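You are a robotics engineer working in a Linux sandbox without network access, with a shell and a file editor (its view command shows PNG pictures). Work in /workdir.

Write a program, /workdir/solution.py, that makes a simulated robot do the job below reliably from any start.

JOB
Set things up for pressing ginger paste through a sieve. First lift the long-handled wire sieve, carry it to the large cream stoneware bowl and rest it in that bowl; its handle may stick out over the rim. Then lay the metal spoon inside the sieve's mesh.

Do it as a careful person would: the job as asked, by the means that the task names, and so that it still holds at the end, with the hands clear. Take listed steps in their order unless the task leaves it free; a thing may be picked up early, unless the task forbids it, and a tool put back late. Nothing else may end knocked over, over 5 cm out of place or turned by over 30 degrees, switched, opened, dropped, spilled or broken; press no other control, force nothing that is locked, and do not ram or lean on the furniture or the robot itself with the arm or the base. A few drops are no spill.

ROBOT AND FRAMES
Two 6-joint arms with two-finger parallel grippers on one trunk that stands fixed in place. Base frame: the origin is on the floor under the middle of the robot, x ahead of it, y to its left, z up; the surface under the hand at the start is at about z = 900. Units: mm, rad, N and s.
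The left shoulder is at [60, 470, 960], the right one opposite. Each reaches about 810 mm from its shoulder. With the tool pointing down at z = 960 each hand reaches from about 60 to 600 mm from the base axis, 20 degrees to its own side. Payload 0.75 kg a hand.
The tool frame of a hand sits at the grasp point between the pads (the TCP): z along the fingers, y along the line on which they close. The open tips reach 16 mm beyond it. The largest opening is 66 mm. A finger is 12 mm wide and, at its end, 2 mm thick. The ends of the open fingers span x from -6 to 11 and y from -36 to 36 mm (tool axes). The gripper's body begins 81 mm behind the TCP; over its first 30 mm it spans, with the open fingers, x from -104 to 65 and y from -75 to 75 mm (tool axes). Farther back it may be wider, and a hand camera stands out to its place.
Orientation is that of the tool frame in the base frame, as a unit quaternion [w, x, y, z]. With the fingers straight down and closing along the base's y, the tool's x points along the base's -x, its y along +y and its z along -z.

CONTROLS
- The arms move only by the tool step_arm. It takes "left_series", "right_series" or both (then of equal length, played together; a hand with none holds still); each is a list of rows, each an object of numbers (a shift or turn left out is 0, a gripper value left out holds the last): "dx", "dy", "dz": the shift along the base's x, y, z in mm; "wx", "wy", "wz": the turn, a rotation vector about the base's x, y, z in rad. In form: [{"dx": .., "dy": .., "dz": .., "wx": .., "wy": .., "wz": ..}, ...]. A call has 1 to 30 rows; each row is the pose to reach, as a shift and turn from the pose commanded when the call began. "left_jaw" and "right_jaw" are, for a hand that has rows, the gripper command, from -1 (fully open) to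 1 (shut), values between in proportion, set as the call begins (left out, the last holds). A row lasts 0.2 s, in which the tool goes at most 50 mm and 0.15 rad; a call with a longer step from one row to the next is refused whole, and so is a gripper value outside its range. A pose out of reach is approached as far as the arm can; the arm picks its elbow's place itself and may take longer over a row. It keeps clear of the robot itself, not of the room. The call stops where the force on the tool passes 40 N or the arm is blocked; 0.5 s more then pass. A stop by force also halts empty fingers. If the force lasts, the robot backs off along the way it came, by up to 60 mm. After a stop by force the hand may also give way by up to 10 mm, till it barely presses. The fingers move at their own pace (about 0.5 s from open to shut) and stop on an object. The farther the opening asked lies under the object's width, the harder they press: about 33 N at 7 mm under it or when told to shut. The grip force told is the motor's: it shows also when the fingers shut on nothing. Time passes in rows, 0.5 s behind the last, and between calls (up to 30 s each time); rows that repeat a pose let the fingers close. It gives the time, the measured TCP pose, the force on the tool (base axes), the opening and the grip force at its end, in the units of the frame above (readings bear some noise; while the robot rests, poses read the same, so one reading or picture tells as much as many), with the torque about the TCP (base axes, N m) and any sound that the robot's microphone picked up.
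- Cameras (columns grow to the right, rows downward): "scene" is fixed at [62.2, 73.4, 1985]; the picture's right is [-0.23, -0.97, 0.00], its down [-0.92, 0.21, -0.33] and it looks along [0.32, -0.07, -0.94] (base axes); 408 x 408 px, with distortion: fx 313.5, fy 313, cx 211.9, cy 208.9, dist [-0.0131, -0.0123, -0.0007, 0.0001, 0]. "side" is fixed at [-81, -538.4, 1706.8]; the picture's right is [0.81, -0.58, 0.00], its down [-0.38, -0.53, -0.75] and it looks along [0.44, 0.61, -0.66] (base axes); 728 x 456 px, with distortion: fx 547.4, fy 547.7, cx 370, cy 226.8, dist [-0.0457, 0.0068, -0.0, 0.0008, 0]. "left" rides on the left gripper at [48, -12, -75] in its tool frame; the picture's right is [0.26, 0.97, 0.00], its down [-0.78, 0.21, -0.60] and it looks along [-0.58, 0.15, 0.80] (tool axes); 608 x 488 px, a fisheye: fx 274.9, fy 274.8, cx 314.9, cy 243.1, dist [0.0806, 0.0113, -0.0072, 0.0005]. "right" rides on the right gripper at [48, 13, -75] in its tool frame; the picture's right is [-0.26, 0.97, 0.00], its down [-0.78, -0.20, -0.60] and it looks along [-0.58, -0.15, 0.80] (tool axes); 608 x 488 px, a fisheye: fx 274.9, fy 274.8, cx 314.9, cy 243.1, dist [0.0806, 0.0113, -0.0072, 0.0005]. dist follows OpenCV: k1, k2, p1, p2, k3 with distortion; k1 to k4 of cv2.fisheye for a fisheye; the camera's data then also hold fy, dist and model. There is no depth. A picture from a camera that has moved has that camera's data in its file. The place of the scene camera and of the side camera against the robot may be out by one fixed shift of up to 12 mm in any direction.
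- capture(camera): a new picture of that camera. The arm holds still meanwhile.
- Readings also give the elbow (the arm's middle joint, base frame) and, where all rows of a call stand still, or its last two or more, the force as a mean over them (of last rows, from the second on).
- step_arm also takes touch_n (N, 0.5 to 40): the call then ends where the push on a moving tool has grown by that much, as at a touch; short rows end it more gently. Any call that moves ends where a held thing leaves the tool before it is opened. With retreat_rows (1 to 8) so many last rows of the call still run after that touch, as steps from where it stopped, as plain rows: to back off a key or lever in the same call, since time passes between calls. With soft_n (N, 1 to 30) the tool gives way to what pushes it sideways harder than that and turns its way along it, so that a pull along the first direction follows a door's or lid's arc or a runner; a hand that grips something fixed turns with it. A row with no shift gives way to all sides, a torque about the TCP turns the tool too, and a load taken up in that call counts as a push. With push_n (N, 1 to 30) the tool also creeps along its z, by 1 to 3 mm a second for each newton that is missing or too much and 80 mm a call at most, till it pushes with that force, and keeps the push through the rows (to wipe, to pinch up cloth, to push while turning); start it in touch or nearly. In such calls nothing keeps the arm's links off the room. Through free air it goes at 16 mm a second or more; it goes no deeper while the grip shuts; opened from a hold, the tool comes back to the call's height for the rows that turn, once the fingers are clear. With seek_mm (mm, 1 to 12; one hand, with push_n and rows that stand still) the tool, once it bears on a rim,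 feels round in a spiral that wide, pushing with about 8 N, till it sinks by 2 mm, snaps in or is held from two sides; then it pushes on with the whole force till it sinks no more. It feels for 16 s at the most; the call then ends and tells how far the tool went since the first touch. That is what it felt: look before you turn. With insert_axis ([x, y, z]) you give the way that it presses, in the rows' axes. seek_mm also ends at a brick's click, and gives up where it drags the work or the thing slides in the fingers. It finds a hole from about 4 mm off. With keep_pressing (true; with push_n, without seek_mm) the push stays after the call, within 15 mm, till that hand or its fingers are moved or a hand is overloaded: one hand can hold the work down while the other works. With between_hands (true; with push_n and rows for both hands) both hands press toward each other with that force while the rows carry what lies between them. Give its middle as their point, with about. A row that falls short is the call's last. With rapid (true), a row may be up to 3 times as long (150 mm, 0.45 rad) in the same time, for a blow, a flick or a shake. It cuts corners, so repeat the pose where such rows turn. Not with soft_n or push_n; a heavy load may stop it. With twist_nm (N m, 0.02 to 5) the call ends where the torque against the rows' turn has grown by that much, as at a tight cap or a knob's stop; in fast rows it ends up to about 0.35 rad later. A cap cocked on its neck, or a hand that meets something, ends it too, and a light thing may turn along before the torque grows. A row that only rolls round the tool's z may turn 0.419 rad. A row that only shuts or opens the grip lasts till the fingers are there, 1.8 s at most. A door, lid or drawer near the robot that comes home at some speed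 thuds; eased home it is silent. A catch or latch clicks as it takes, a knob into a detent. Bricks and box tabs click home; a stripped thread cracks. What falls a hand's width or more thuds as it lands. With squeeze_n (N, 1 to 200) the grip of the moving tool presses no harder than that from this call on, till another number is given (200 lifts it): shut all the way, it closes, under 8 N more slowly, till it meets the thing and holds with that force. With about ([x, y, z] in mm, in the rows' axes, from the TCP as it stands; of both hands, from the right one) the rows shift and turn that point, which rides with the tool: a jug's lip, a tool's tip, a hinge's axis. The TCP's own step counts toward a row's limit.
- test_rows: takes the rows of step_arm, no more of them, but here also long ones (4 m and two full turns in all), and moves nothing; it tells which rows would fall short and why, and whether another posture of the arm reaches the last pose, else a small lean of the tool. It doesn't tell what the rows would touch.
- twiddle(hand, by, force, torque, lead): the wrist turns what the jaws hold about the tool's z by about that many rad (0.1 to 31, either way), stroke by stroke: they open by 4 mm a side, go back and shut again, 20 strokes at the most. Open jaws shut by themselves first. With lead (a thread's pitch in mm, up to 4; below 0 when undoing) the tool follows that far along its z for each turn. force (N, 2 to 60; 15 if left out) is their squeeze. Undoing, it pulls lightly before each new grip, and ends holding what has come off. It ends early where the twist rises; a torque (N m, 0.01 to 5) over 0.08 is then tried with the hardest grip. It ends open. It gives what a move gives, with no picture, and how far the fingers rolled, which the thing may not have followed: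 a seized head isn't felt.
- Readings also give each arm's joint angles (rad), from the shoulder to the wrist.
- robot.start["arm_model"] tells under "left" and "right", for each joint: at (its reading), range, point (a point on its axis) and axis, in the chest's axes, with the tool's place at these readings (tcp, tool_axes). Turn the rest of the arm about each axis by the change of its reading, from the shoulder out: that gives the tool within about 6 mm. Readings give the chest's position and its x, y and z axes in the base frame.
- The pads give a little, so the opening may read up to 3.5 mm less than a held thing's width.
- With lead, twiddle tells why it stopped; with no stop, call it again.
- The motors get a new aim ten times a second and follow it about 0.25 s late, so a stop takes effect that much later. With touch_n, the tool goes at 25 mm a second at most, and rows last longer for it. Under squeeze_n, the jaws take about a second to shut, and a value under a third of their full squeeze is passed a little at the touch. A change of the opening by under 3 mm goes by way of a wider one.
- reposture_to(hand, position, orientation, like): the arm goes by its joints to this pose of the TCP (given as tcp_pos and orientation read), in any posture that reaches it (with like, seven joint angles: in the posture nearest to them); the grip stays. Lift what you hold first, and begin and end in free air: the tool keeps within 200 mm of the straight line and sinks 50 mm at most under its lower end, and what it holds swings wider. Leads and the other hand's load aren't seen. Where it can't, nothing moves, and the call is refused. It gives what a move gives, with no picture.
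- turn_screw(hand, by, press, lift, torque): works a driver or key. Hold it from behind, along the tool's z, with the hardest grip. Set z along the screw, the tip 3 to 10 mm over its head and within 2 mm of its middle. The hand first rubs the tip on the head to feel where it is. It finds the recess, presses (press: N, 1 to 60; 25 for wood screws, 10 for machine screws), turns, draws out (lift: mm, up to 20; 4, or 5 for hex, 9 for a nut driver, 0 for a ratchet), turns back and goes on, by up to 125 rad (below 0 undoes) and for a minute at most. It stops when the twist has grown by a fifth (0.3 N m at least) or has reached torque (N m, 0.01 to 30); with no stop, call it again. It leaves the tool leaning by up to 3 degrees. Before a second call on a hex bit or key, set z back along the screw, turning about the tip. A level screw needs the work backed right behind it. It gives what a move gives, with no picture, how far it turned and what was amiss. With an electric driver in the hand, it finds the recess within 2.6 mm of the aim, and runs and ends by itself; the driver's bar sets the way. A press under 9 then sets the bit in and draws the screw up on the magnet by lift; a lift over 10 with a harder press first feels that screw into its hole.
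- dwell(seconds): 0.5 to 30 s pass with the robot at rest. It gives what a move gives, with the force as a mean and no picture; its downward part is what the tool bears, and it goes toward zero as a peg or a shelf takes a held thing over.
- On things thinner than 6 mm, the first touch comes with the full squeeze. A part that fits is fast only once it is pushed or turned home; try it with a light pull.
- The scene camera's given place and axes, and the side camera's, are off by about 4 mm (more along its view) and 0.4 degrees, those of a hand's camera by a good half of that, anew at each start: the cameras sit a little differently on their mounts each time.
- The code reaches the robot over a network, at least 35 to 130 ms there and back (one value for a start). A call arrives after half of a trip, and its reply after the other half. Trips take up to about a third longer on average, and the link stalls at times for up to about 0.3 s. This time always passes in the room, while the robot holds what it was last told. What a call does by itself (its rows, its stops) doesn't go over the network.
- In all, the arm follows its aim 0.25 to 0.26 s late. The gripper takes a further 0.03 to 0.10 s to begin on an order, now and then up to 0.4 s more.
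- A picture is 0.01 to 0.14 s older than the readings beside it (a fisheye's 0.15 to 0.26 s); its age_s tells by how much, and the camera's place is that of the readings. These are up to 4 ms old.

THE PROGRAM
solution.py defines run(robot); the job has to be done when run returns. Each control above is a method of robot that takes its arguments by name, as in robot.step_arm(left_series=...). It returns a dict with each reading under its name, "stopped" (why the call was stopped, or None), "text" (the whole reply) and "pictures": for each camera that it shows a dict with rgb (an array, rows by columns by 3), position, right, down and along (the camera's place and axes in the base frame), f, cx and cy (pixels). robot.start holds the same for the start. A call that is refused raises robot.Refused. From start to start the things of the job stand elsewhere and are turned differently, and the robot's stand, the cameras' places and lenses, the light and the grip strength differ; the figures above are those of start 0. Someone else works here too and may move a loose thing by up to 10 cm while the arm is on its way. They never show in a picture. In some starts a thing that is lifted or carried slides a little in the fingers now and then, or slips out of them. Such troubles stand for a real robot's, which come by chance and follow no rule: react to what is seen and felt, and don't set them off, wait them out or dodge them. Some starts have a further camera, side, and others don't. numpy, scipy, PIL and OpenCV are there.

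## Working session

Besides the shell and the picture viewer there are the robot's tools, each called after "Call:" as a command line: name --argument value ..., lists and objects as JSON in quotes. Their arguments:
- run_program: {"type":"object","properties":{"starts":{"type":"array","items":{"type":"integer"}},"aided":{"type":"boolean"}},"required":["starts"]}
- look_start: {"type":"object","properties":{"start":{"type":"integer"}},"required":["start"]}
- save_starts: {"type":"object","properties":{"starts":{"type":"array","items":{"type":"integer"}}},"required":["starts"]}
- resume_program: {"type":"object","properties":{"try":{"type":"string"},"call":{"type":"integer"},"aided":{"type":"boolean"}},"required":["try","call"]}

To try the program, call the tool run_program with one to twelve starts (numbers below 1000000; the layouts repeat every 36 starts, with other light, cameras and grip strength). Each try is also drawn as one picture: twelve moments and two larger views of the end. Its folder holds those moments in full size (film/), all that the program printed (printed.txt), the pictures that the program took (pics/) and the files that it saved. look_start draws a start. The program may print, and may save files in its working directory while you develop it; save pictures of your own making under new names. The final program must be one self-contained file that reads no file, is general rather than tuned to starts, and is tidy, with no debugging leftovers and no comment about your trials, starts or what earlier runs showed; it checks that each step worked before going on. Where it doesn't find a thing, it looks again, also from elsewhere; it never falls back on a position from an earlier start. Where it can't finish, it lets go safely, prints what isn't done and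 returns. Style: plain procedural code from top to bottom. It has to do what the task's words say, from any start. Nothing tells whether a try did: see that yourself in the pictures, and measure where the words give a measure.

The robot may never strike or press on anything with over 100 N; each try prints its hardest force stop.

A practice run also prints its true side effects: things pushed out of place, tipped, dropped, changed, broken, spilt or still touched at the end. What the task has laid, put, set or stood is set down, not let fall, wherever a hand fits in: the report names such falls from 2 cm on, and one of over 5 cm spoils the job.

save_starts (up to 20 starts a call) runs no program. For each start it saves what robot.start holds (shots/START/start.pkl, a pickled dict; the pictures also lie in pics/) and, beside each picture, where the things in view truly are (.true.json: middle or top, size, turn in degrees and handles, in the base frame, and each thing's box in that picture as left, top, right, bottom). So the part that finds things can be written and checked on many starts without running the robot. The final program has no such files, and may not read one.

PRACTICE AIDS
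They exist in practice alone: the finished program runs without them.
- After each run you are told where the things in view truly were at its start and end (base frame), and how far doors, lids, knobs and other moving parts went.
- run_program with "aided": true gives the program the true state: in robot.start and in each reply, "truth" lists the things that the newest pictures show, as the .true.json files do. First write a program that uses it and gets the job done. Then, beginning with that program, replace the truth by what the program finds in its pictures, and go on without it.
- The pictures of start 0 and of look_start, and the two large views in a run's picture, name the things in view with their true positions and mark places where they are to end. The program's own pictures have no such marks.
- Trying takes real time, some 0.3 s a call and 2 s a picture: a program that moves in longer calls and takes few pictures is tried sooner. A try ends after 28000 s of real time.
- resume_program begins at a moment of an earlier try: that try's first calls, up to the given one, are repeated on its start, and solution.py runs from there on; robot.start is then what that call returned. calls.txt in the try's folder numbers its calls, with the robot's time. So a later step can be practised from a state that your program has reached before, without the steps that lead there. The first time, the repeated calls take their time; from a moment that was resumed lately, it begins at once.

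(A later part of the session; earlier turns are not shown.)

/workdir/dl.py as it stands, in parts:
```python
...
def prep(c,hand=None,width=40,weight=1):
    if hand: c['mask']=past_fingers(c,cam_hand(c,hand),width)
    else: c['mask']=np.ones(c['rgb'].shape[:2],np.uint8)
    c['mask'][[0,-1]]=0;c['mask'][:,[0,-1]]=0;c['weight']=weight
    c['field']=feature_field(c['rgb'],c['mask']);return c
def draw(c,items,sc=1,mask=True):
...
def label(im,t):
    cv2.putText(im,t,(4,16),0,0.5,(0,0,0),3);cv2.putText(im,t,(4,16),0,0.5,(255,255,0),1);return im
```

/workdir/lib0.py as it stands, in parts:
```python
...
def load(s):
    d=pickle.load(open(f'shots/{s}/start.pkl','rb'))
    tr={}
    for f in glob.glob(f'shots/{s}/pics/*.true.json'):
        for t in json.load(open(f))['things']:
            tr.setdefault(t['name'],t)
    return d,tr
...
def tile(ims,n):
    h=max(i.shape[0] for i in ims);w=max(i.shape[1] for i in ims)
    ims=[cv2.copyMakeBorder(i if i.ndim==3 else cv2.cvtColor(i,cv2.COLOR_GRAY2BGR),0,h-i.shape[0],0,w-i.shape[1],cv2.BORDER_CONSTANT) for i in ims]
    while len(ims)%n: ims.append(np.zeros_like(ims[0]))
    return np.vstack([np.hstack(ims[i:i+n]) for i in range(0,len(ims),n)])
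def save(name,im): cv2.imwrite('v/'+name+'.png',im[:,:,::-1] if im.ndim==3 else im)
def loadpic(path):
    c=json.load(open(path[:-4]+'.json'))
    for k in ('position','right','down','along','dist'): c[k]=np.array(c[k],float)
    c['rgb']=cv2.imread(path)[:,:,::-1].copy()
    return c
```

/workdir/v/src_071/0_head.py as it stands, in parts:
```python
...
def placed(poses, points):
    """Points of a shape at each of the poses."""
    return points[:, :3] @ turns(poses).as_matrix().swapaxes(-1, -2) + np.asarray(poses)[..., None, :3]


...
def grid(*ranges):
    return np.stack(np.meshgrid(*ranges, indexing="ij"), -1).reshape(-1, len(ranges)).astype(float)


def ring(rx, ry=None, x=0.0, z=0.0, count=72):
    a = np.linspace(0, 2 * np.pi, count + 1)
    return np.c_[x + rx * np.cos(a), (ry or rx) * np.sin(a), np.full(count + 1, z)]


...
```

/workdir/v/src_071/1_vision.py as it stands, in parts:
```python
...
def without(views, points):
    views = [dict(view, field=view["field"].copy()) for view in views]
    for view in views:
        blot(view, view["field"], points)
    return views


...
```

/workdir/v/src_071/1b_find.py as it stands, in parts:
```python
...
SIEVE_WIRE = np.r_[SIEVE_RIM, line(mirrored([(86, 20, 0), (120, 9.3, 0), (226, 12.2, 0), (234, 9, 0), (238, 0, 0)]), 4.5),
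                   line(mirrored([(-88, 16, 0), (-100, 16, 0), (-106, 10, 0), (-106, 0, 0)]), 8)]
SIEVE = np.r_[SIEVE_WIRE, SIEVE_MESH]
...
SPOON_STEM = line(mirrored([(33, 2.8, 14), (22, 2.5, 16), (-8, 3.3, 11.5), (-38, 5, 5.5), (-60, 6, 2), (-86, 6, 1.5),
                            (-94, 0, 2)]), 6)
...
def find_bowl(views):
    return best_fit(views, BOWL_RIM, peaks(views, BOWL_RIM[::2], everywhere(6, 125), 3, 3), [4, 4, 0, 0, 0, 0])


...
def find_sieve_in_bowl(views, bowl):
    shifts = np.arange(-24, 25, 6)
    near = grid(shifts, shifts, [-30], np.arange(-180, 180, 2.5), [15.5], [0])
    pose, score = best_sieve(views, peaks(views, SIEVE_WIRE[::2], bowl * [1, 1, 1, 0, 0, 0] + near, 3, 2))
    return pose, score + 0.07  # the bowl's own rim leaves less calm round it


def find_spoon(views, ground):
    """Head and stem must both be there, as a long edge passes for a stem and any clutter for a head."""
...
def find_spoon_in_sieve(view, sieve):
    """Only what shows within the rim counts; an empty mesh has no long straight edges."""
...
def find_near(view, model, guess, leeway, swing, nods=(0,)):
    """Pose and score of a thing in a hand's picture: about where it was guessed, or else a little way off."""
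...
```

```bash
cd /workdir && python - <<'E'
from PIL import Image, ImageDraw
names="108_scene 119_right 141_scene 153_right 180_scene 190_left 193_left 201_left 207_left 228_scene 229_side 235_left".split()
W=Image.new('RGB',(4*420,3*340))
for i,n in enumerate(names):
    im=Image.open(f'runs/071_start4083/pics/{n}.png').convert('RGB'); im.thumbnail((420,340))
    ImageDraw.Draw(im).text((3,3),n,fill='yellow')
    W.paste(im,((i%4)*420,(i//4)*340))
W.save('v/a.png')
E
cat t_in.py; cat src/1b_find.py; cat ends.py
```

```text
from dl import *
np.set_printoptions(precision=0)
rows=[]
for f in sorted(glob.glob('runs/0[3-9]*/log.txt')):
    m=re.search(r'END sieve \[(.*?)\] spoon \[(.*?)\]',open(f).read())
    if not m or 'nan' in m.group(0): continue
    s,p=[np.array(g.split(),float) for g in m.groups()]
    if s[2]<990 or apart(s,p)>120: continue
    q=chain(invert(s),np.r_[p[:2],p[2]+9,p[3:5],0]); rows.append((f[5:-8],q))
for n,s,y,p,py in [(3044,(322,35),-153,(401,102,963),-146),(3045,(322,4),-175,(374,-34,979),59),(3047,(282,37),-160,(396,47,965),145),(3049,(300,54),-146,(342,66,984),50),(3050,(350,45),-147,(415,39,982),94),(3051,(324,37),-152,(368,47,982),63),(3054,(274,37),-157,(324,142,981),-111),(3055,(325,18),-140,(421,103,973),-126),(3058,(275,51),-155,(357,120,970),-119),(3056,(305,83),-134,(317,115,985),30)]:
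    c=np.r_[s[0]-58*np.cos(np.radians(y)),s[1]-58*np.sin(np.radians(y)),997,y,17,0]; rows.append((n,chain(invert(c),np.r_[p,py,0,0])))
for n,q in sorted(rows,key=lambda r:abs(wrap(r[1][3]-180))): print(n,'side %.0f r %.0f z %.0f'%(wrap(q[3]-180),np.hypot(*q[:2]),q[2]))


# What things look like

def drum(foot, top, height, base=0):
    """Model of an upright round thing: rims, sides and the colour inside."""
    low, high = ring(foot, z=base, count=16)[1:], ring(top, z=height, count=16)[1:]
    inside = np.linspace(low, high, 4)[:, ::2].reshape(-1, 3) * [0.7, 0.7, 1]
    sides = [line(ends, 40, 0.5) for ends in zip(low, high)]
    return np.vstack([line(ring(foot, z=base), 14), line(ring(top, z=height), 14), *sides, spots(inside, 0.7)])


def column(radius, top, x=0.0):
    """Points on the side and top of an upright cylinder."""
    side = [ring(radius, x=x, z=z, count=int(radius / 1.5)) for z in np.arange(top, 0, -12)]
    return np.vstack(side + [ring(r, x=x, z=top, count=int(r / 1.5) + 1) for r in np.arange(0, radius, 12)])


def box(x, y, z):
    return np.c_[[x, x, -x, -x, x], [-y, y, y, -y, -y], [z] * 5]


YELLOW = (20, 130, 80), (32, 255, 255)
CLUTTER = {  # colour range, model, solid shape, span of the turns to try
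    "reamer": (YELLOW, np.r_[line(ring(61, z=125), 10), spots(np.r_[ring(50, z=125, count=16), ring(25, z=120, count=8)], 1),
                             spots([(66, 0, 125)], 2), line([(70, 0, 115), (98, 0, 105)], 6)],
               np.r_[column(66, 132), column(25, 158), column(18, 122, 82)], 360),
    "jar": (YELLOW, drum(37, 35, 128), column(44, 132), 1),
    "bottle": (((88, 55, 30), (112, 255, 190)), drum(29, 29, 140), np.r_[column(40, 170), column(30, 205)], 1),
    "tub": (((0, 0, 130), (180, 70, 255)), drum(72, 89, 207), np.r_[column(94, 208), column(112, 208)[:75]], 1),
    "pan": (((0, 0, 0), (180, 255, 75)),
            np.r_[line(box(122, 65, 68), 14), spots(box(105, 48, 68), 2), spots(box(45, 48, 68), 2),
                  spots(np.r_[box(145, 45, 68), box(90, 88, 68), box(30, 88, 68)], -1.5)],
            grid(np.linspace(-122, 122, 21), np.linspace(-65, 65, 12), [40, 68]), 180),
}
BOWL_RIM = line(ring(127), 10)
SIEVE_RIM = line(ring(88, z=-1), 8)
SIEVE_MESH = spots(np.r_[ring(68, z=-25, count=13)[1:], ring(42, z=-55, count=9)[1:]], 1)
SIEVE_WIRE = np.r_[SIEVE_RIM, line(mirrored([(86, 20, 0), (120, 9.3, 0), (226, 12.2, 0), (234, 9, 0), (238, 0, 0)]), 4.5),
                   line(mirrored([(-88, 16, 0), (-100, 16, 0), (-106, 10, 0), (-106, 0, 0)]), 8)]
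SIEVE = np.r_[SIEVE_WIRE, SIEVE_MESH]
SIEVE_HALO = spots(ring(112, count=18)[1:], -1)
SIEVE_CLEAR = np.r_[np.delete(SIEVE_HALO, [8, 17], 0), spots(grid(np.arange(140, 241, 20), [-32, 32], [0]), -1)]
# The sieve stands on its mesh, or has tipped onto its handle, or the handle hangs over the counter's edge.
SIEVE_STANCES = np.array([[0, 0, COUNTER + z, 0, pitch, 0] for z, pitch in ((80, -6.3), (87, -21), (91, -38))])
SPOON_GLINTS = spots(np.r_[ring(20, 11, 63, 6, 9)[1:], [(56, 0, 2), (70, 0, 2)]], 1)
SPOON_HEAD = np.r_[line(ring(31, 19.5, 63, 13), 7), SPOON_GLINTS]
SPOON_STEM = line(mirrored([(33, 2.8, 14), (22, 2.5, 16), (-8, 3.3, 11.5), (-38, 5, 5.5), (-60, 6, 2), (-86, 6, 1.5),
                            (-94, 0, 2)]), 6)
SPOON_CLEAR = spots(np.r_[np.delete(ring(44, 32, 63, 0, 14)[1:], [5, 6, 7], 0), grid(np.arange(-90, 21, 18), [-17, 17], [0]),
                          grid([-108, -116, -124, -132], [0], [0])], -1.5)
SPOON = np.r_[SPOON_HEAD, SPOON_STEM, SPOON_CLEAR]


def bowl_outline(eye):
    """Model of the bowl seen from nearby: all round, the rim or the collar's lower edge, whichever stands out."""
    edges = np.array([line(ring(r, z=z), r / 13) for r, z in ((128, -2), (126, -26))])
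    sight_lines = (edges[..., :2] - eye[:2]) / (eye[2] - edges[..., 2:3])
    return edges[(sight_lines * edges[0, :, :2]).sum(-1).argmax(0), np.arange(edges.shape[1])]


def spoon_outline(eye):
    """Model of the spoon seen from nearby, where the belly of its head shows under the rim."""
    belly = np.vstack([ring(31 * size, 19.5 * size, 63, 13 * size ** 2, 36) for size in np.arange(1, 0, -0.1)])
    sight_lines = (belly[:, :2] - eye[:2]) / (eye[2] - belly[:, 2:])
    edge = belly[cv2.convexHull(sight_lines.astype(np.float32), returnPoints=False)[:, 0]]
    return np.r_[line(np.r_[edge, edge[:1]], 6), SPOON_GLINTS, SPOON_STEM, SPOON_CLEAR]


# Finding things in the whole room

def everywhere(step, z, yaws=(0,), ground=None):
    """Poses on the counter: all within reach, or those round the given places and not in front of them."""
    poses = grid(np.arange(200, 900, step), np.arange(-700, 600, step), [COUNTER + z], yaws, [0], [0])
    if ground is None:
        return poses[np.minimum(*(apart(poses, SHOULDER[hand]) for hand in HANDS)) < 800]
    return poses[(apart(poses[:, None], ground).min(1) < 390) & (poses[:, 0] > ground[:, 0].min() - 70)]


def best_fit(views, model, starts, spread):
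    return max((refine(views, model, start, spread, (2, 1)) for start in starts), key=lambda fit: fit[1])


def find_bowl(views):
    return best_fit(views, BOWL_RIM, peaks(views, BOWL_RIM[::2], everywhere(6, 125), 3, 3), [4, 4, 0, 0, 0, 0])


def best_sieve(views, starts):
    """Clutter passes for mesh and handle, so a whole rim with calm round it counts most."""
    fits = np.array([refine(views, SIEVE, start, [4, 4, 0, 2, 0, 0], (2, 1))[0] for start in starts])
    value = scores(views, np.vstack([SIEVE_WIRE, *[SIEVE_RIM, SIEVE_CLEAR] * 3]), fits, 1) / len(views)
    return fits[value.argmax()], value.max()


def find_sieve(views):
    yaws, shifts = np.arange(-180, 180, 2.5), [-6, 0, 6]
    near = np.vstack([stance + grid(shifts, shifts, [0], yaws, [0], [0]) for stance in SIEVE_STANCES])
    near = near[(near[:, 4] > -30) | (np.abs(near[:, 3]) > 140)]
    places = everywhere(6, 82)
    places = np.r_[places, places[places[:, 0] < 480] + [0, 0, 9, 180, -38, 0]]
    rims = peaks(views, np.r_[SIEVE_RIM, SIEVE_MESH, SIEVE_HALO][::2], places, 3, 4)
    return best_sieve(views, [peaks(views, SIEVE_WIRE[::2], near + [*rim[:2], 0, 0, 0, 0], 3, 1)[0] for rim in rims])


def find_sieve_in_bowl(views, bowl):
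    shifts = np.arange(-24, 25, 6)
    near = grid(shifts, shifts, [-30], np.arange(-180, 180, 2.5), [15.5], [0])
    pose, score = best_sieve(views, peaks(views, SIEVE_WIRE[::2], bowl * [1, 1, 1, 0, 0, 0] + near, 3, 2))
    return pose, score + 0.07  # the bowl's own rim leaves less calm round it


def find_spoon(views, ground):
    """Head and stem must both be there, as a long edge passes for a stem and any clutter for a head."""
    views = [thin_only(view) for view in views]
    blob = np.r_[spots(np.r_[ring(14, z=8, count=8)[1:], [(0, 0, 5)]], 1), spots(ring(42, count=12)[1:], -0.6)]
    near = chain(grid(*[np.arange(-12, 13, 4)] * 2, [0], np.arange(-180, 180, 4), [0], [0]), [-63, 0, 0, 0, 0, 0])
    heads = peaks(views, blob, everywhere(5, 0, ground=ground), 3, 20)
    starts = [peaks(views, SPOON[::2], head + near, 3, 1)[0] for head in heads]
    starts = np.array(starts)[np.argsort(-spoon_likeness(views, np.array(starts)))[:4]]
    fits = np.array([refine(views, SPOON, start, [4, 4, 0, 3, 0, 0], (2, 1))[0] for start in starts])
    value = spoon_likeness(views, fits)
    return fits[value.argmax()], value.max()


def spoon_likeness(views, poses):
    clear = SPOON_CLEAR * [1, 1, 1, 1, 1, 1, 1, 0.5]
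    head, stem = (scores(views, np.r_[part, clear], poses, 1.5) for part in (SPOON_HEAD, SPOON_STEM))
    return np.sqrt(head * stem)


def spoon_across(sieve, side, slope, skew):
    """Poses of the spoon with its head in the mesh and its stem on the rim, at that side of the sieve."""
    zero = 0 * side
    on_rim = np.c_[86 * np.cos(np.radians(side)), 86 * np.sin(np.radians(side)), zero, side + 180 + skew, -slope, zero]
    return chain(sieve, chain(on_rim, np.c_[96 - 1.75 * slope, zero, zero, zero, zero, zero]))


def find_spoon_in_sieve(view, sieve):
    """Only what shows within the rim counts; an empty mesh has no long straight edges."""
    outside = np.ones(view["field"].shape, np.float32)
    blot(view, outside, placed(sieve, ring(76)))
    views = [dict(view, field=view["field"] * (1 - outside))]
    poses = spoon_across(sieve, *grid(np.arange(-180, 180, 2), np.arange(6, 43, 6), np.arange(-20, 21, 5)).T)
    model = SPOON_STEM[SPOON_STEM[:, 0] > -45]
    return max((refine(views, model, start, [1, 1, 1, 1, 1, 0], (2, 1), (start, [6, 6, 6, 6, 6, 1]))
                for start in peaks(views, model, poses, 2, 3)), key=lambda fit: fit[1])


def find_clutter(views, name, ground):
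    colour, model, _, span = CLUTTER[name]
    views = [tinted(view, *colour) for view in views]
    starts = peaks(views, model[::2], everywhere(10, 0, np.arange(0, span % 360 + 1, 15), ground), 5, 3)
    near = grid([-6, 0, 6], [-6, 0, 6], [0], np.arange(0, span, 7.5), [0], [0])
    starts = [peaks(views, model, start + near, 3, 1)[0] for start in starts]
    return best_fit(views, model, starts, [4, 4, 0, span > 1, 0, 0])


def edge_on(view, poses):
    """Seen from so low an angle, a flat model would match any line."""
    eye = turns(poses).inv().apply(view["position"] - poses[..., :3])
    return eye[..., 2] < 0.25 * np.linalg.norm(eye, axis=-1)


def nodded(view, poses, degrees):
    """Where the poses seem to be if the camera looks up or down by that much more than its readings tell."""
    turn = Rot.from_rotvec(np.multiply(view["right"], degrees), degrees=True)
    return posed(view["position"] + turn.apply(poses[:, :3] - view["position"]), turn * turns(poses))


def find_near(view, model, guess, leeway, swing, nods=(0,)):
    """Pose and score of a thing in a hand's picture: about where it was guessed, or else a little way off."""
    fits = [(guess, 0)]
    for reach, step, turn in sorted({(24, 4, 0), (24, 4, swing), (108, 6, swing if swing < 90 else 12)}):
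        shifts = np.arange(-reach, reach + 1, step)
        near = grid(shifts, shifts, [0], np.arange(-turn, turn + 1, 4), [0], [0])
        near = guess + near[(apart(near, [0, 0]) <= reach) & ~edge_on(view, guess + near)]
        if not len(near):
            continue
        for start in peaks([view], model[::3], np.vstack([nodded(view, near, nod) for nod in nods]), 4, 2):
            trust = start, [25, 25, leeway, 3 + swing, 3.5, 3.5]
            pose, score = refine([view], model, start, [4, 4, 4, 2, 2, 2], (3, 2, 1), trust)
            doubt = 0.8 if apart(pose, guess) > 35 else 0.92 if abs(wrap(pose[3] - guess[3])) > 18 else 1
            fits.append((pose, 0 if edge_on(view, pose) else score * doubt))
    return max(fits, key=lambda fit: fit[1])
import sys,glob,cv2,numpy as np
from lib0 import tile
ims=[]
for d in sorted(glob.glob(f'runs/{sys.argv[1]}*')):
    f=[p for p in sorted(glob.glob(d+'/pics/*.png')) if p.endswith(('left.png','right.png'))][-1]
    im=cv2.imread(f)[0:400,100:500];im=cv2.resize(im,(280,280));cv2.putText(im,d[14:],(4,18),0,0.6,(0,255,255),2);ims.append(im)
cv2.imwrite('v/b.png',tile(ims,int(sys.argv[2])))
```

View /workdir/v/a.png

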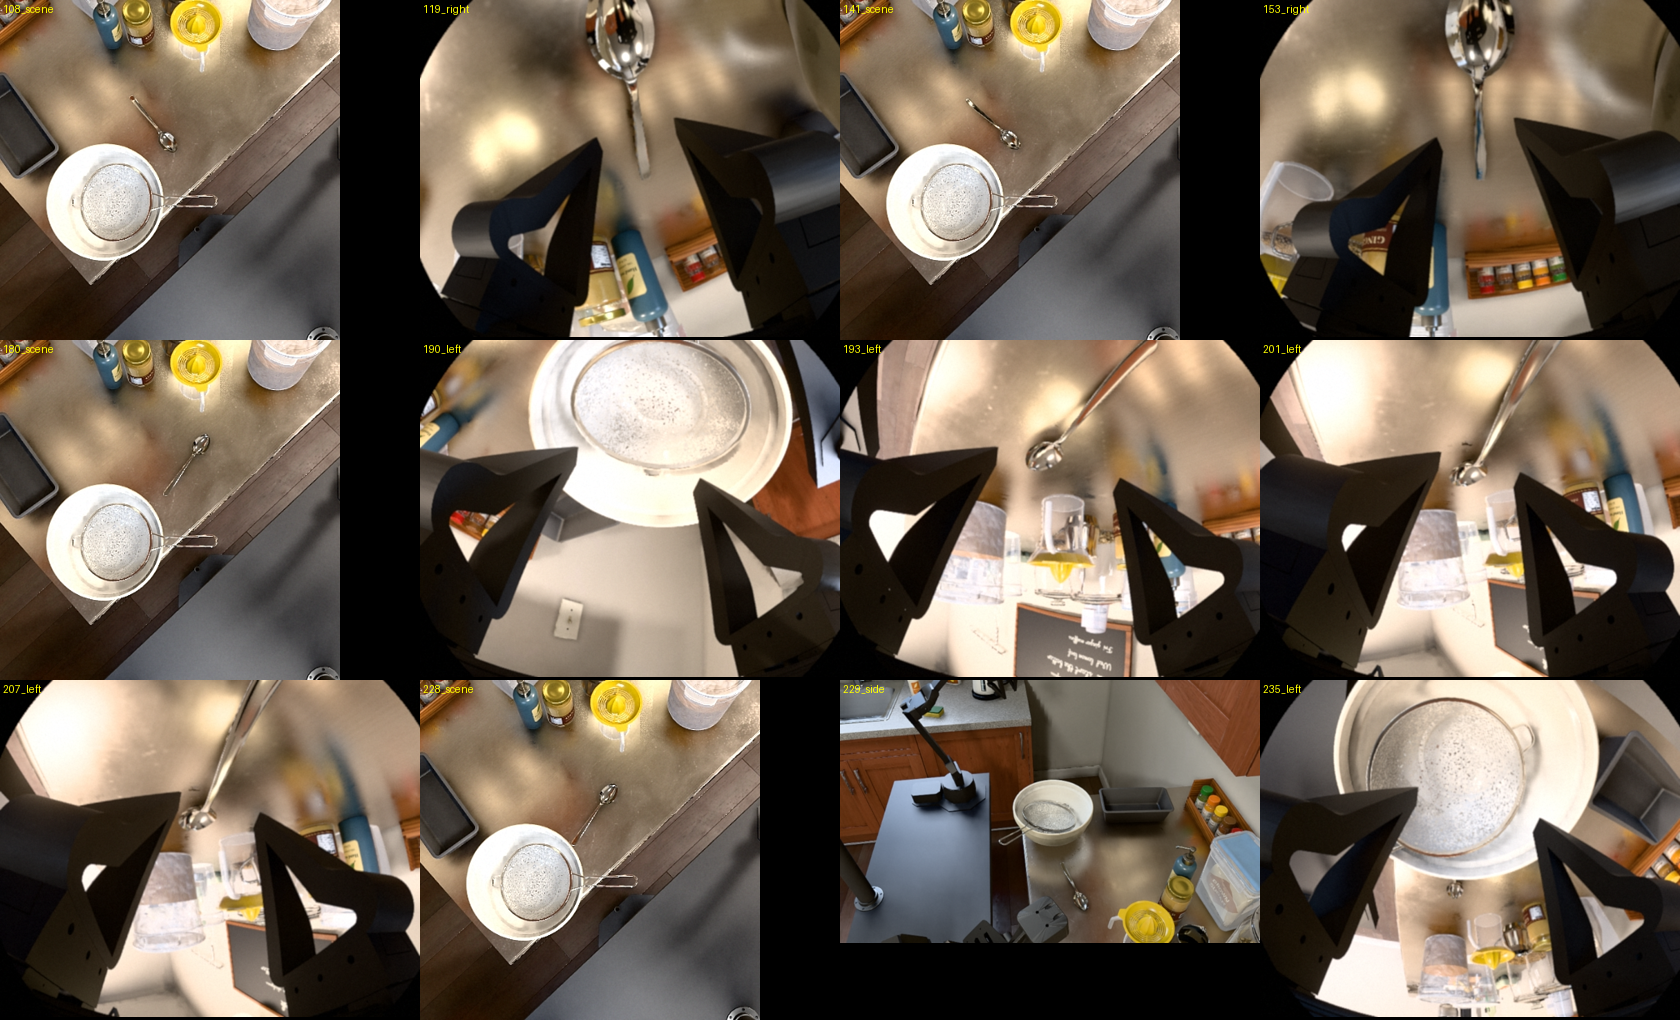

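```bash
cd /workdir && cat dl.py; cat build.sh; sed -n 1,200p src/3_move.py; grep -n "def overlooks" -A22 src/2_plan.py; nproc; ls runs | tail -50 | tr '\n' ' '
```

```text
import sys,time,re,json,glob,os
exec(''.join(open(f'/workdir/src/{n}.py').read() for n in('0_head','1_vision','1b_find','2_plan')))
from lib0 import load,tile,save,loadpic
cv2.setNumThreads(1)
np.set_printoptions(suppress=True,precision=1,linewidth=190)
MOUNT={'right':([48,13,-75],[-0.26,0.97,0],[-0.58,-0.15,0.80]),'left':([48,-12,-75],[0.26,0.97,0],[-0.58,0.15,0.80])}
def cam_hand(c,hand):
    p,r,a=[np.array(v,float) for v in MOUNT[hand]]
    R=Rot.align_vectors([c['right'],c['along']],[r,a])[0]
    return posed(c['position']-R.apply(p),R*TOOL_DOWN)
def prep(c,hand=None,width=40,weight=1):
    if hand: c['mask']=past_fingers(c,cam_hand(c,hand),width)
    else: c['mask']=np.ones(c['rgb'].shape[:2],np.uint8)
    c['mask'][[0,-1]]=0;c['mask'][:,[0,-1]]=0;c['weight']=weight
    c['field']=feature_field(c['rgb'],c['mask']);return c
def draw(c,items,sc=1,mask=True):
    im=c['rgb'].copy()
    if mask and 'mask' in c: im[(cv2.dilate(c['mask'],np.ones((3,3)))-c['mask'])>0]=(0,160,255)
    im=cv2.resize(im,None,fx=sc,fy=sc,interpolation=cv2.INTER_CUBIC if sc>1 else cv2.INTER_AREA).copy()
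    for model,pose in items:
        if pose is None: continue
        u,v=project(c,placed(pose,model))
        for a,b,w in zip(u,v,model[:,6]+model[:,7] if model.shape[1]>6 else np.ones(len(u))): cv2.circle(im,(int((a+.5)*sc),int((b+.5)*sc)),1,(0,255,0) if w>0 else (255,0,0),-1)
    return im
def label(im,t):
    cv2.putText(im,t,(4,16),0,0.5,(0,0,0),3);cv2.putText(im,t,(4,16),0,0.5,(255,255,0),1);return im
#!/bin/sh
cd /workdir; cat src/0_head.py src/1_vision.py src/1b_find.py src/2_plan.py src/3_move.py src/4_act.py > solution.py
[ "$1" = clean ] || cat src/debug.py >> solution.py
python -m pyflakes solution.py 2>/dev/null || python -c "import ast;ast.parse(open('/workdir/solution.py').read())"


# Moving

def hand_pose(job, hand):
    w, x, y, z = job["reading"][hand + "_orientation"]
    return posed(job["reading"][hand + "_tcp_pos"], Rot.from_quat([x, y, z, w]) * TOOL_DOWN)


def opening(job, hand):
    return job["reading"][hand + "_grip_width"]


def play(job, hand, poses, **options):
    """One call that takes the hand through the poses; False if it was stopped."""
    start = hand_pose(job, hand)
    shifts = np.c_[poses[:, :3] - start[:3], (turns(poses) * turns(start).inv()).as_rotvec()]
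    rows = [dict(zip(("dx", "dy", "dz", "wx", "wy", "wz"), row.tolist())) for row in shifts]
    try:
        job["reading"] = job["robot"].step_arm(**{hand + "_series": rows}, **options)
    except job["robot"].Refused:
        return False
    return not job["reading"]["stopped"]


def glide(job, hand, goal, step=30, **options):
    """Move to the goal at about step mm a row; a stop ends it, unless it came from friction in a stretched arm."""
    for _ in range(4):
        start = hand_pose(job, hand)
        trace = np.vstack([start, between(hand, start, goal, 20)])
        length = np.linalg.norm(np.diff(trace[:, :3], axis=0), axis=1).max()
        angle = (turns(trace[1:]) * turns(trace[:-1]).inv()).magnitude().max()
        count = int(20 * max(length, 300 * angle) / step) + 1
        poses = between(hand, start, goal, count)[:29]
        if play(job, hand, np.vstack([poses, poses[-1]]), **options):
            if count <= 29:
                return True
        else:
            here = hand_pose(job, hand)
            if arm_joints(hand, here[None])[2][0] < EASY_STRETCH - 5 or np.linalg.norm(here[:3] - start[:3]) < 8:
                break
    return False


def slide(job, hand, goal, **options):
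    """Shift the hand a short way, straight and without turning it."""
    start = hand_pose(job, hand)
    shares = np.minimum(np.arange(1, 10) / 7, 1)[:, None]
    return play(job, hand, start + shares * (goal - start) * [1, 1, 1, 0, 0, 0], **options)


def settle(job, hand, goal, step=15, within=2.5):
    """Move to the goal and take up what the soft joints leave over."""
    for _ in range(3):
        if not glide(job, hand, goal, step):
            return False
        if np.linalg.norm(hand_pose(job, hand)[:3] - drawn_in(hand, goal[None])[0, :3]) < within:
            break
    return True


def set_jaws(job, hand, width, squeeze=200, rows=5):
    poses = np.tile(hand_pose(job, hand), (rows, 1))
    return play(job, hand, poses, squeeze_n=squeeze, **{hand + "_jaw": 1 - width / 33})


def travel(job, hand, goal, tree, load=None):
    """Go to the goal over whatever stands in the way; an empty hand doesn't set out where there is no room."""
    corners, room = route(hand, hand_pose(job, hand), goal, tree, load)
    if room < 0 and load is None:
        return False
    for corner in corners[:2]:
        if np.linalg.norm(corner[:3] - hand_pose(job, hand)[:3]) > 8 and not glide(job, hand, corner):
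            return False
    return settle(job, hand, goal, 20)


def bear_down(job, hand, **options):
    """Let the hand creep down for a moment, or keep it lightly on what it has met."""
    return play(job, hand, np.tile(hand_pose(job, hand), (7, 1)), push_n=3, insert_axis=[0, 0, -1], **options)


def sink(job, hand, lowest):
    """Let the hand creep down till it bears on something or has come to the lowest height."""
    while hand_pose(job, hand)[2] > lowest:
        top = hand_pose(job, hand)[2]
        if not bear_down(job, hand):
            return False
        if top - hand_pose(job, hand)[2] < 2:
            break
    return True


def touch_down(job, hand, goal, height, beyond=30):
    """Lower the hand from that height over the goal till it bears on something or is that far beyond the goal."""
    return settle(job, hand, raised(goal, height), 12) and sink(job, hand, goal[2] - beyond)


def lift(job, hand, mm):
    goal = drawn_in(hand, raised(hand_pose(job, hand), mm)[None], STRETCH if mm < 50 else EASY_STRETCH)[0]
    return settle(job, hand, goal, 12, within=12)


def park(job, hand):
    """Raise the empty hand and take it aside, out of the cameras' sight lines."""
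    if np.linalg.norm(hand_pose(job, hand)[:3] - PARK[hand][:3]) > 40:
        x, y, z, yaw, pitch, roll = hand_pose(job, hand)
        top = np.array([[x, y, max(z, 1180), yaw, min(pitch, 35), roll]])
        settle(job, hand, drawn_in(hand, top, EASY_STRETCH)[0], 15, within=20)
        glide(job, hand, PARK[hand], 40, **{hand + "_jaw": -1})
112:def overlooks(job, tree):
113-    """Two hands and poses, turned well apart, from which to look squarely into the sieve."""
114-    yaw, pitch, back = grid(np.arange(-120, 121, 15), np.arange(-12, 49, 6), [130, 160]).T
115-    aims = np.c_[np.tile(job["sieve"][:3], (len(yaw), 1)), yaw, pitch, 0 * yaw]
116-    poses = chain(aims, back[:, None] * [-0.2, 0, 1, 0, 0, 0])
117-    eye = chain(invert(job["sieve"]), chain(poses, EYE))
118-    slant = apart(eye, [0, 0]) / eye[:, 2]
119-    cost = [crowding(headroom(hand, poses, tree, None) - 15) + stance_cost(hand, poses, tree, ()) for hand in HANDS]
120-    cost, found = np.array(cost) + (slant / 0.3) ** 2, []
121-    for _ in range(2):
122-        hand, best = np.unravel_index(cost.argmin(), cost.shape)
123-        found.append((HANDS[hand], poses[best]))
124-        cost[:, np.abs(yaw - yaw[best]) < 70] = np.inf
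125-    return found
126-
127-
128-def threshold(hand, goal, tree):
129-    """The roomiest pose a few centimetres short of the goal."""
130-    poses = np.array([raised(chain(goal, [0, 0, back, 0, 0, 0]), up) for back, up in ((55, 0), (40, 15), (20, 30), (0, 45))])
131-    poses = drawn_in(hand, poses)
132-    return poses[np.minimum(clearance(hand, poses, tree), 15).argmax()]
133-
134-
2
058_start2025 058_start2033 058_start2037 058_start2045 059_start123 059_start136 059_start2021 059_start2025 059_start2037 059_start2045 060_start123 061_start123 062_start123 063_start136 064_start123 064_start130 064_start2031 064_start2044 065_start2019 065_start2051 066_start1043 066_start2044 067_start2044 068_start123 069_start4033 069_start4036 069_start4039 069_start4042 069_start4045 069_start4048 069_start4051 069_start4054 069_start4057 069_start4060 069_start4063 069_start4066 070_start123 070_start4060 071_start4068 071_start4071 071_start4074 071_start4077 071_start4080 071_start4083 071_start4086 071_start4089 071_start4092 071_start4095 071_start4098 071_start4101 
```

```bash
cd /workdir && cat src/1_vision.py; cat runs/071_start4083/pics/235_left.json | head -40; ls runs/071_start4083/film
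```

```text
# Seeing

def line(corners, step, weight=1.0):
    """Model rows (point, direction, edge weight, texture weight) along a polyline."""
    corners = np.asarray(corners, float)
    along = np.r_[0, np.cumsum(np.linalg.norm(np.diff(corners, axis=0), axis=1))]
    count = max(2, round(along[-1] / step))
    at = (np.arange(count) + 0.5) * along[-1] / count
    here, ahead = (np.stack([np.interp(s, along, c) for c in corners.T], 1) for s in (at, at + 0.5))
    return np.c_[here, 2 * (ahead - here), np.full(count, weight), np.zeros(count)]


def spots(points, weight):
    """Model rows for places that look busy (positive weight) or calm (negative weight)."""
    return np.c_[np.asarray(points, float), np.tile([1, 0, 0, 0, weight], (len(points), 1))]


def mirrored(half):
    half = np.array(half, float)
    return np.r_[half, half[-2::-1] * [1, -1, 1]]


def shifted(model, pose):
    return np.c_[placed(pose, model), turns(pose).apply(model[:, 3:6]), model[:, 6:]]


def project(cam, points):
    """Pixel columns and rows of points in the base frame."""
    axes = np.array([cam["right"], cam["down"], cam["along"]], np.float32)
    local = (np.asarray(points, np.float32) - np.asarray(cam["position"], np.float32)) @ axes.T
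    x, y, z = local[..., 0], local[..., 1], local[..., 2]
    k = [float(v) for v in cam["dist"]]
    if cam["model"] == "fisheye":
        r = np.hypot(x, y) + 1e-6
        t = np.minimum(np.arctan2(r, z), 1.7)
        s = t * t
        gain = t * (1 + s * (k[0] + s * (k[1] + s * (k[2] + s * k[3])))) / r
    else:
        z = np.maximum(z, 1.0)
        s = np.minimum((x * x + y * y) / (z * z), 1.5)
        gain = (1 + s * (k[0] + s * k[1])) / z
    return cam["f"] * x * gain + cam["cx"], cam["fy"] * y * gain + cam["cy"]


def past_fingers(cam, pose, width):
    """Mask of the part of a hand camera's picture that shows the room."""
    rows, columns = np.indices(cam["rgb"].shape[:2]) - np.array([cam["cy"], cam["cx"]])[:, None, None]
    mask = ((np.hypot(columns, rows) < 1.2 * cam["f"]) & (rows < 0.55 * cam["f"])).astype(np.uint8)
    for side in (-1, 1):
        finger = np.r_[grid([-7, 7], [0, 3], [-17]), grid([-15, 10], [0, 24], [20]), grid([-30, 20], [0, 60], [60])]
        blot(cam, mask, placed(pose, (finger + [0, width / 2, 0]) * [1, side, 1]))
    return cv2.erode(mask, np.ones((11, 11)))


def blot(cam, image, points):
    """Blank the outline of the points in an image of that camera."""
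    cv2.fillConvexPoly(image, cv2.convexHull(np.stack(project(cam, points), 1).astype(np.int32)), (0, 0, 0, 0))


def feature_field(rgb, mask):
    """Per pixel: two channels for the direction of a crisp edge, one for how busy it is, one for the mask."""
    rgb = cv2.GaussianBlur(rgb.astype(np.float32), (0, 0), 0.7)
    rgb = rgb - cv2.GaussianBlur(rgb, (0, 0), 2.5)
    gx = cv2.Sobel(rgb, cv2.CV_32F, 1, 0, scale=1 / 8)
    gy = cv2.Sobel(rgb, cv2.CV_32F, 0, 1, scale=1 / 8)
    xx, yy, xy = (gx * gx).mean(2), (gy * gy).mean(2), (gx * gy).mean(2)
    total = xx + yy + max(4.0, 9 * np.percentile((xx + yy)[mask > 0], 40))
    return (np.dstack([yy - xx, -2 * xy, xx + yy, total]) * (mask / total)[..., None]).astype(np.float32)


def tinted(view, low, high):
    """The view with a colour range (hue, saturation, value) in place of busyness."""
    field = view["field"].copy()
    inside = cv2.inRange(cv2.cvtColor(view["rgb"], cv2.COLOR_RGB2HSV), low, high) > 0
    field[..., 2] = np.where(inside, 1, -0.5) * field[..., 3]
    return dict(view, field=field)


def thin_only(view):
    """The view with the borders between large light and dark areas turned into shapeless clutter."""
    pixels = view["f"] / np.linalg.norm(view["position"] - [500, 0, COUNTER])
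    shade = np.log(cv2.medianBlur(view["rgb"], 2 * int(20 * pixels) + 1).mean(2) + 10)
    steep = pixels * np.hypot(*np.gradient(cv2.GaussianBlur(shade, (0, 0), 9 * pixels))) > 0.014
    return dict(view, field=np.where(steep[..., None], view["field"][..., 3:] * np.float32([0, 0, 1, 1]), view["field"]))


def without(views, points):
    views = [dict(view, field=view["field"].copy()) for view in views]
    for view in views:
        blot(view, view["field"], points)
    return views


def scores(views, model, poses, blur):
    """How well the model matches at each pose, summed over the views; blur is in mm."""
    total = np.zeros(len(poses))
    for view in views:
        sigma = blur * view["f"] / np.linalg.norm(view["position"] - placed(poses[len(poses) // 2], model).mean(0))
        field = cv2.GaussianBlur(view["field"], (0, 0), max(0.6, sigma))
        for part in np.array_split(np.arange(len(poses)), 1 + len(poses) * len(model) // 200000):
            turn = turns(poses[part]).as_matrix().astype(np.float32).transpose(0, 2, 1)
            points = model[:, :3].astype(np.float32) @ turn + poses[part, None, :3].astype(np.float32)
            u, v = project(view, points)
            du, dv = project(view, points + model[:, 3:6].astype(np.float32) @ turn)
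            du, dv = du - u, dv - v
            seen = cv2.remap(field, u, v, cv2.INTER_LINEAR)
            along = (seen[..., 0] * (du * du - dv * dv) + seen[..., 1] * 2 * du * dv) / (du * du + dv * dv + 1e-9)
            total[part] += view["weight"] * np.maximum(along @ model[:, 6] + seen[..., 2] @ model[:, 7], 0)
    return total / np.maximum(model[:, 6:], 0).sum()


def refine(views, model, pose, spread, blurs, trust=None):
    """The best matching pose near the given one, and its score; trust is a pose and its likely errors."""
    mean, spread = np.array(pose, float), np.array(spread, float)
    cov = np.diag(spread ** 2)
    for blur in blurs:
        cov = cov + np.diag((0.08 * blur * spread) ** 2)
        for _ in range(6):
            poses = RNG.multivariate_normal(mean, cov, 250)
            value = scores(views, model, poses, blur)
            if trust is not None:
                value = value / max(value.max(), 0.01) - 0.01 * (((poses - trust[0]) / trust[1]) ** 2).sum(1)
            best = poses[np.argsort(-value)[:25]]
            cov = 0.3 * cov + 0.7 * (best - mean).T @ (best - mean) / len(best)
            mean = best.mean(0)
    return mean, scores(views, model, mean[None], blurs[-1])[0]


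def peaks(views, model, poses, blur, count):
    """The best matching poses, some way apart."""
    found = []
    for pose in poses[np.argsort(-scores(views, model, poses, blur))[:3000]]:
        if len(found) < count and all(apart(pose, other) > 25 for other in found):
            found.append(pose)
    return found


def aligned(view, model):
    """The view of a hand's camera, turned so that it agrees with a model of known things in the base frame."""
    model = shifted(model, np.r_[-view["position"], 0, 0, 0])
    angles = np.arange(-7.5, 8, 1.5)
    start = peaks([view], model[::2], grid(*view["position"][:, None], angles, angles, angles), 4, 1)[0]
    back = turns(refine([view], model, start, [0, 0, 0, 1, 1, 1], (3, 2))[0]).inv()
    return dict(view, **{axis: back.apply(view[axis]) for axis in ("right", "down", "along")})
{"position": [390.4, 225.1, 1191.5], "right": [0.9675, 0.2518, -0.0246], "down": [0.2022, -0.7113, 0.6732], "along": [0.152, -0.6563, -0.7391], "f": 274.9, "cx": 314.9, "cy": 243.1, "fy": 274.8, "dist": [0.0806, 0.0113, -0.0072, 0.0005], "model": "fisheye", "age_s": 0.232}00_0s.png
01_25s.png
02_47s.png
03_59s.png
04_84s.png
05_130s.png
06_164s.png
07_218s.png
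08_264s.png
09_314s.png
10_353s.png
11_416s.png
```

```bash
cd /workdir && cat > t_done.py <<'E'
from dl import *
import dl
from multiprocessing import Pool
def beside(views, bowl, sieve):
    for pose,outs in ((bowl,[np.r_[ring(136), ring(80, z=-125)]]),(sieve,[np.r_[ring(94), ring(50, z=-70)], grid([-112, 244], [-18, 18], [0])])):
        for o in outs: views=without(views,placed(pose,o))
    return views
def one(d):
    P=sorted(glob.glob(d+'/pics/*.png'))
    num=lambda p:int(os.path.basename(p)[:3])
    sc=[p for p in P if p.endswith('scene.png')][-1]
    fixed=[prep(loadpic(p)) for p in P if num(p) in (num(sc),num(sc)+1) and p.endswith(('scene.png','side.png'))]
    bowl,_=find_bowl(fixed); sieve,ss=find_sieve_in_bowl(fixed,bowl)
    views=beside(fixed,bowl,sieve)
    ground=np.array([bowl[:2],[450,-100],[450,100]])
    sp,cs=find_spoon(views,ground)
    hp=[p for p in P if p.endswith(('left.png','right.png'))][-1]
    hand='left' if hp.endswith('left.png') else 'right'
    v=prep(loadpic(hp),hand,66)
    s2,sc2=find_near(v,SIEVE,sieve,6,16)
    pose,ms=find_spoon_in_sieve(v,s2)
    im=draw(v,[(SIEVE_WIRE,s2),(SPOON_STEM,pose)],mask=False)[0:400,100:500]
    import pickle; pickle.dump((v,s2),open('v/done_%s.pkl'%d[5:],'wb'))
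    return d,len(fixed),cs,sp,sc2,ms,label(cv2.resize(im,(280,280)),'%s %.2f'%(d[14:],ms))
ds=sorted(glob.glob('runs/071*')+glob.glob('runs/070*')+glob.glob('runs/069*'))
ims=[]
with Pool(2) as p:
    for d,n,cs,sp,sc2,ms,im in p.imap(one,ds):
        print(d,n,'counter %.2f'%cs,sp[:4],'sieve %.2f mesh %.2f'%(sc2,ms),flush=True); ims.append(im)
save('v/a.png',tile(ims,7)) if False else cv2.imwrite('v/a.png',tile(ims,7)[...,::-1])
E
time OMP_NUM_THREADS=1 python t_done.py
```

```text
runs/069_start4033 2 counter 0.25 [ 644.4  241.1  900.  -175.6] sieve 0.35 mesh 0.37
runs/069_start4036 2 counter 0.30 [625.2 140.  900.  172.9] sieve 0.37 mesh 0.50
runs/069_start4039 2 counter 0.38 [ 640.3 -176.1  900.  -102.3] sieve 0.35 mesh 0.58
runs/069_start4042 2 counter 0.27 [431.8 435.  900.  -71.9] sieve 0.38 mesh 0.52
runs/069_start4045 2 counter 0.24 [ 646.5 -310.3  900.    99.2] sieve 0.35 mesh 0.52
runs/069_start4048 2 counter 0.18 [ 438.9 -259.4  900.   -64. ] sieve 0.34 mesh 0.62
runs/069_start4051 2 counter 0.33 [ 498.2 -393.2  900.   151.6] sieve 0.39 mesh 0.70
runs/069_start4054 2 counter 0.26 [ 618.6  296.7  900.  -171.5] sieve 0.40 mesh 0.55
runs/069_start4057 2 counter 0.25 [ 569.6  267.7  900.  -181.4] sieve 0.32 mesh 0.54
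runs/069_start4060 2 counter 0.27 [613.4 133.  900.  -52.3] sieve 0.62 mesh 0.68
runs/069_start4063 2 counter 0.28 [813.2 195.  900.  172.9] sieve 0.35 mesh 0.61
runs/069_start4066 2 counter 0.36 [ 748.8 -147.4  900.   -84.1] sieve 0.39 mesh 0.53
runs/070_start123 2 counter 0.19 [773.7 178.3 900.   -8.3] sieve 0.39 mesh 0.32
runs/070_start4060 2 counter 0.24 [ 771.2 -256.1  900.   -87.5] sieve 0.56 mesh 0.50
runs/071_start4068 2 counter 0.20 [798.8 277.9 900.  182.5] sieve 0.54 mesh 0.64
runs/071_start4071 2 counter 0.36 [ 437.1  602.   900.  -178.1] sieve 0.54 mesh 0.62
runs/071_start4074 2 counter 0.31 [ 800.7 -193.1  900.   101.2] sieve 0.35 mesh 0.48
runs/071_start4077 2 counter 0.18 [601.6 227.7 900.  -15.6] sieve 0.32 mesh 0.41
runs/071_start4080 2 counter 0.13 [ 568.1 -285.4  900.    27.3] sieve 0.39 mesh 0.54
runs/071_start4083 2 counter 0.87 [443.6 -87.5 900.  -76.5] sieve 0.33 mesh 0.29
runs/071_start4086 2 counter 0.11 [ 664.4  214.4  900.  -181.3] sieve 0.39 mesh 0.63
runs/071_start4089 2 counter 0.23 [350.3 168.9 900.   71.2] sieve 0.31 mesh 0.36
runs/071_start4092 2 counter 0.24 [ 852.6  -89.7  900.  -150.8] sieve 0.43 mesh 0.48
runs/071_start4095 2 counter 0.23 [ 482.  -376.   900.   104.3] sieve 0.30 mesh 0.55
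runs/071_start4098 2 counter 0.18 [ 489.9 -549.7  900.   122.4] sieve 0.32 mesh 0.60
runs/071_start4101 2 counter 0.20 [626.6 128.9 900.  176.4] sieve 0.56 mesh 0.40
real	0m57.776s
user	1m51.125s
sys	0m0.891s
```

View /workdir/v/a.png

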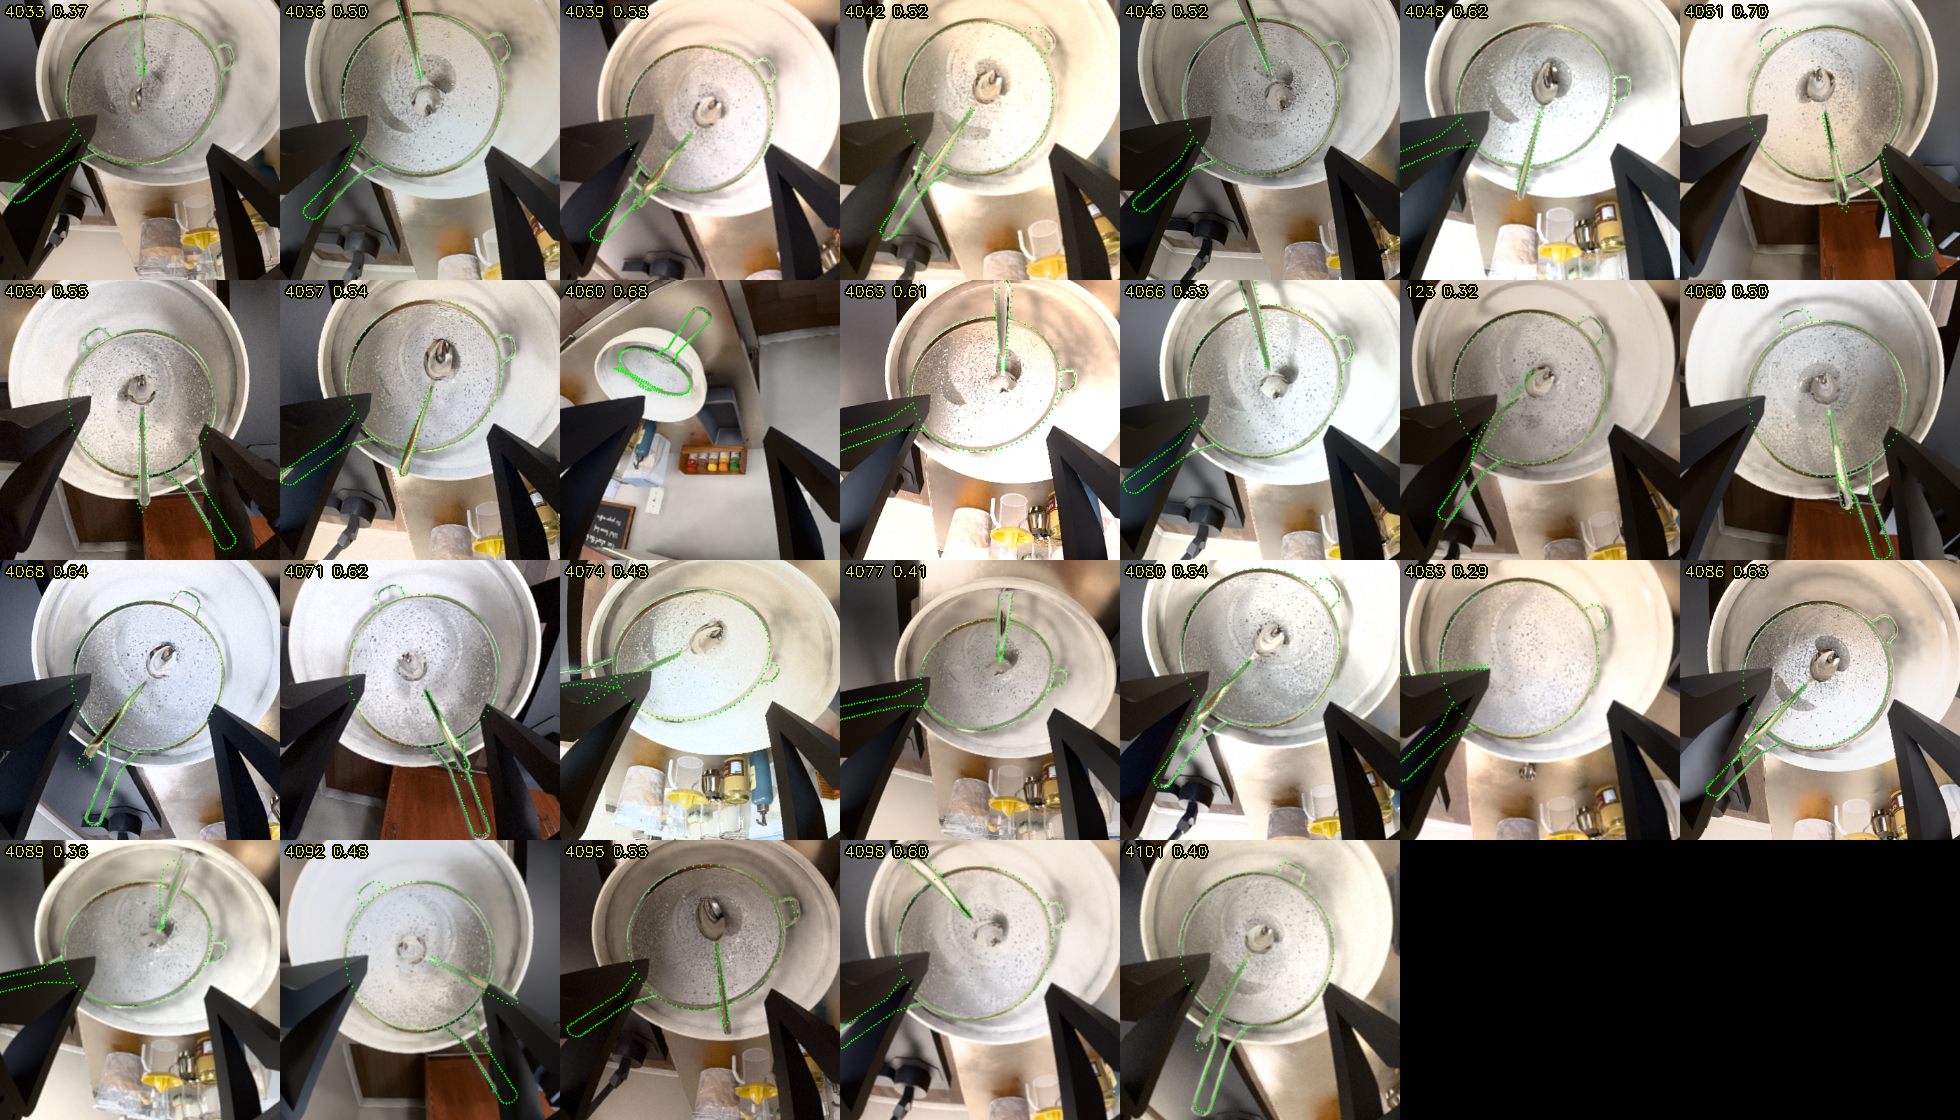

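```bash
cd /workdir && cat > t_done2.py <<'E'
from dl import *
import pickle
from multiprocessing import Pool
def one(f):
    v,s=pickle.load(open(f,'rb')); out=[]
    for k in (1,7,13,19):
        w=dict(v,field=v['field']*cv2.erode(v['field'][...,3],np.ones((k,k)))[...,None])
        out.append(find_spoon_in_sieve(w,s)[1])
    return f,out
with Pool(2) as p:
    for f,o in p.imap(one,sorted(glob.glob('v/done_*.pkl'))): print(f[7:-4],' '.join('%.2f'%x for x in o),flush=True)
E
time OMP_NUM_THREADS=1 python t_done2.py
```

```text
069_start4033 0.35 0.38 0.38 0.38
069_start4036 0.50 0.50 0.50 0.50
069_start4039 0.58 0.58 0.57 0.58
069_start4042 0.50 0.52 0.50 0.50
069_start4045 0.52 0.52 0.51 0.52
069_start4048 0.63 0.59 0.62 0.63
069_start4051 0.70 0.70 0.70 0.70
069_start4054 0.55 0.55 0.55 0.55
069_start4057 0.54 0.54 0.54 0.54
069_start4060 0.68 0.70 0.57 0.52
069_start4063 0.61 0.61 0.61 0.61
069_start4066 0.57 0.53 0.57 0.57
070_start123 0.34 0.29 0.29 0.31
070_start4060 0.50 0.50 0.50 0.50
071_start4068 0.64 0.64 0.64 0.64
071_start4071 0.62 0.62 0.62 0.62
071_start4074 0.48 0.41 0.41 0.41
071_start4077 0.41 0.40 0.41 0.40
071_start4080 0.54 0.53 0.51 0.48
071_start4083 0.29 0.17 0.14 0.14
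071_start4086 0.64 0.62 0.61 0.51
071_start4089 0.36 0.36 0.36 0.36
071_start4092 0.45 0.45 0.45 0.45
071_start4095 0.55 0.55 0.55 0.55
071_start4098 0.59 0.59 0.59 0.57
071_start4101 0.40 0.40 0.40 0.40
real	0m19.343s
user	0m36.021s
sys	0m1.062s
```

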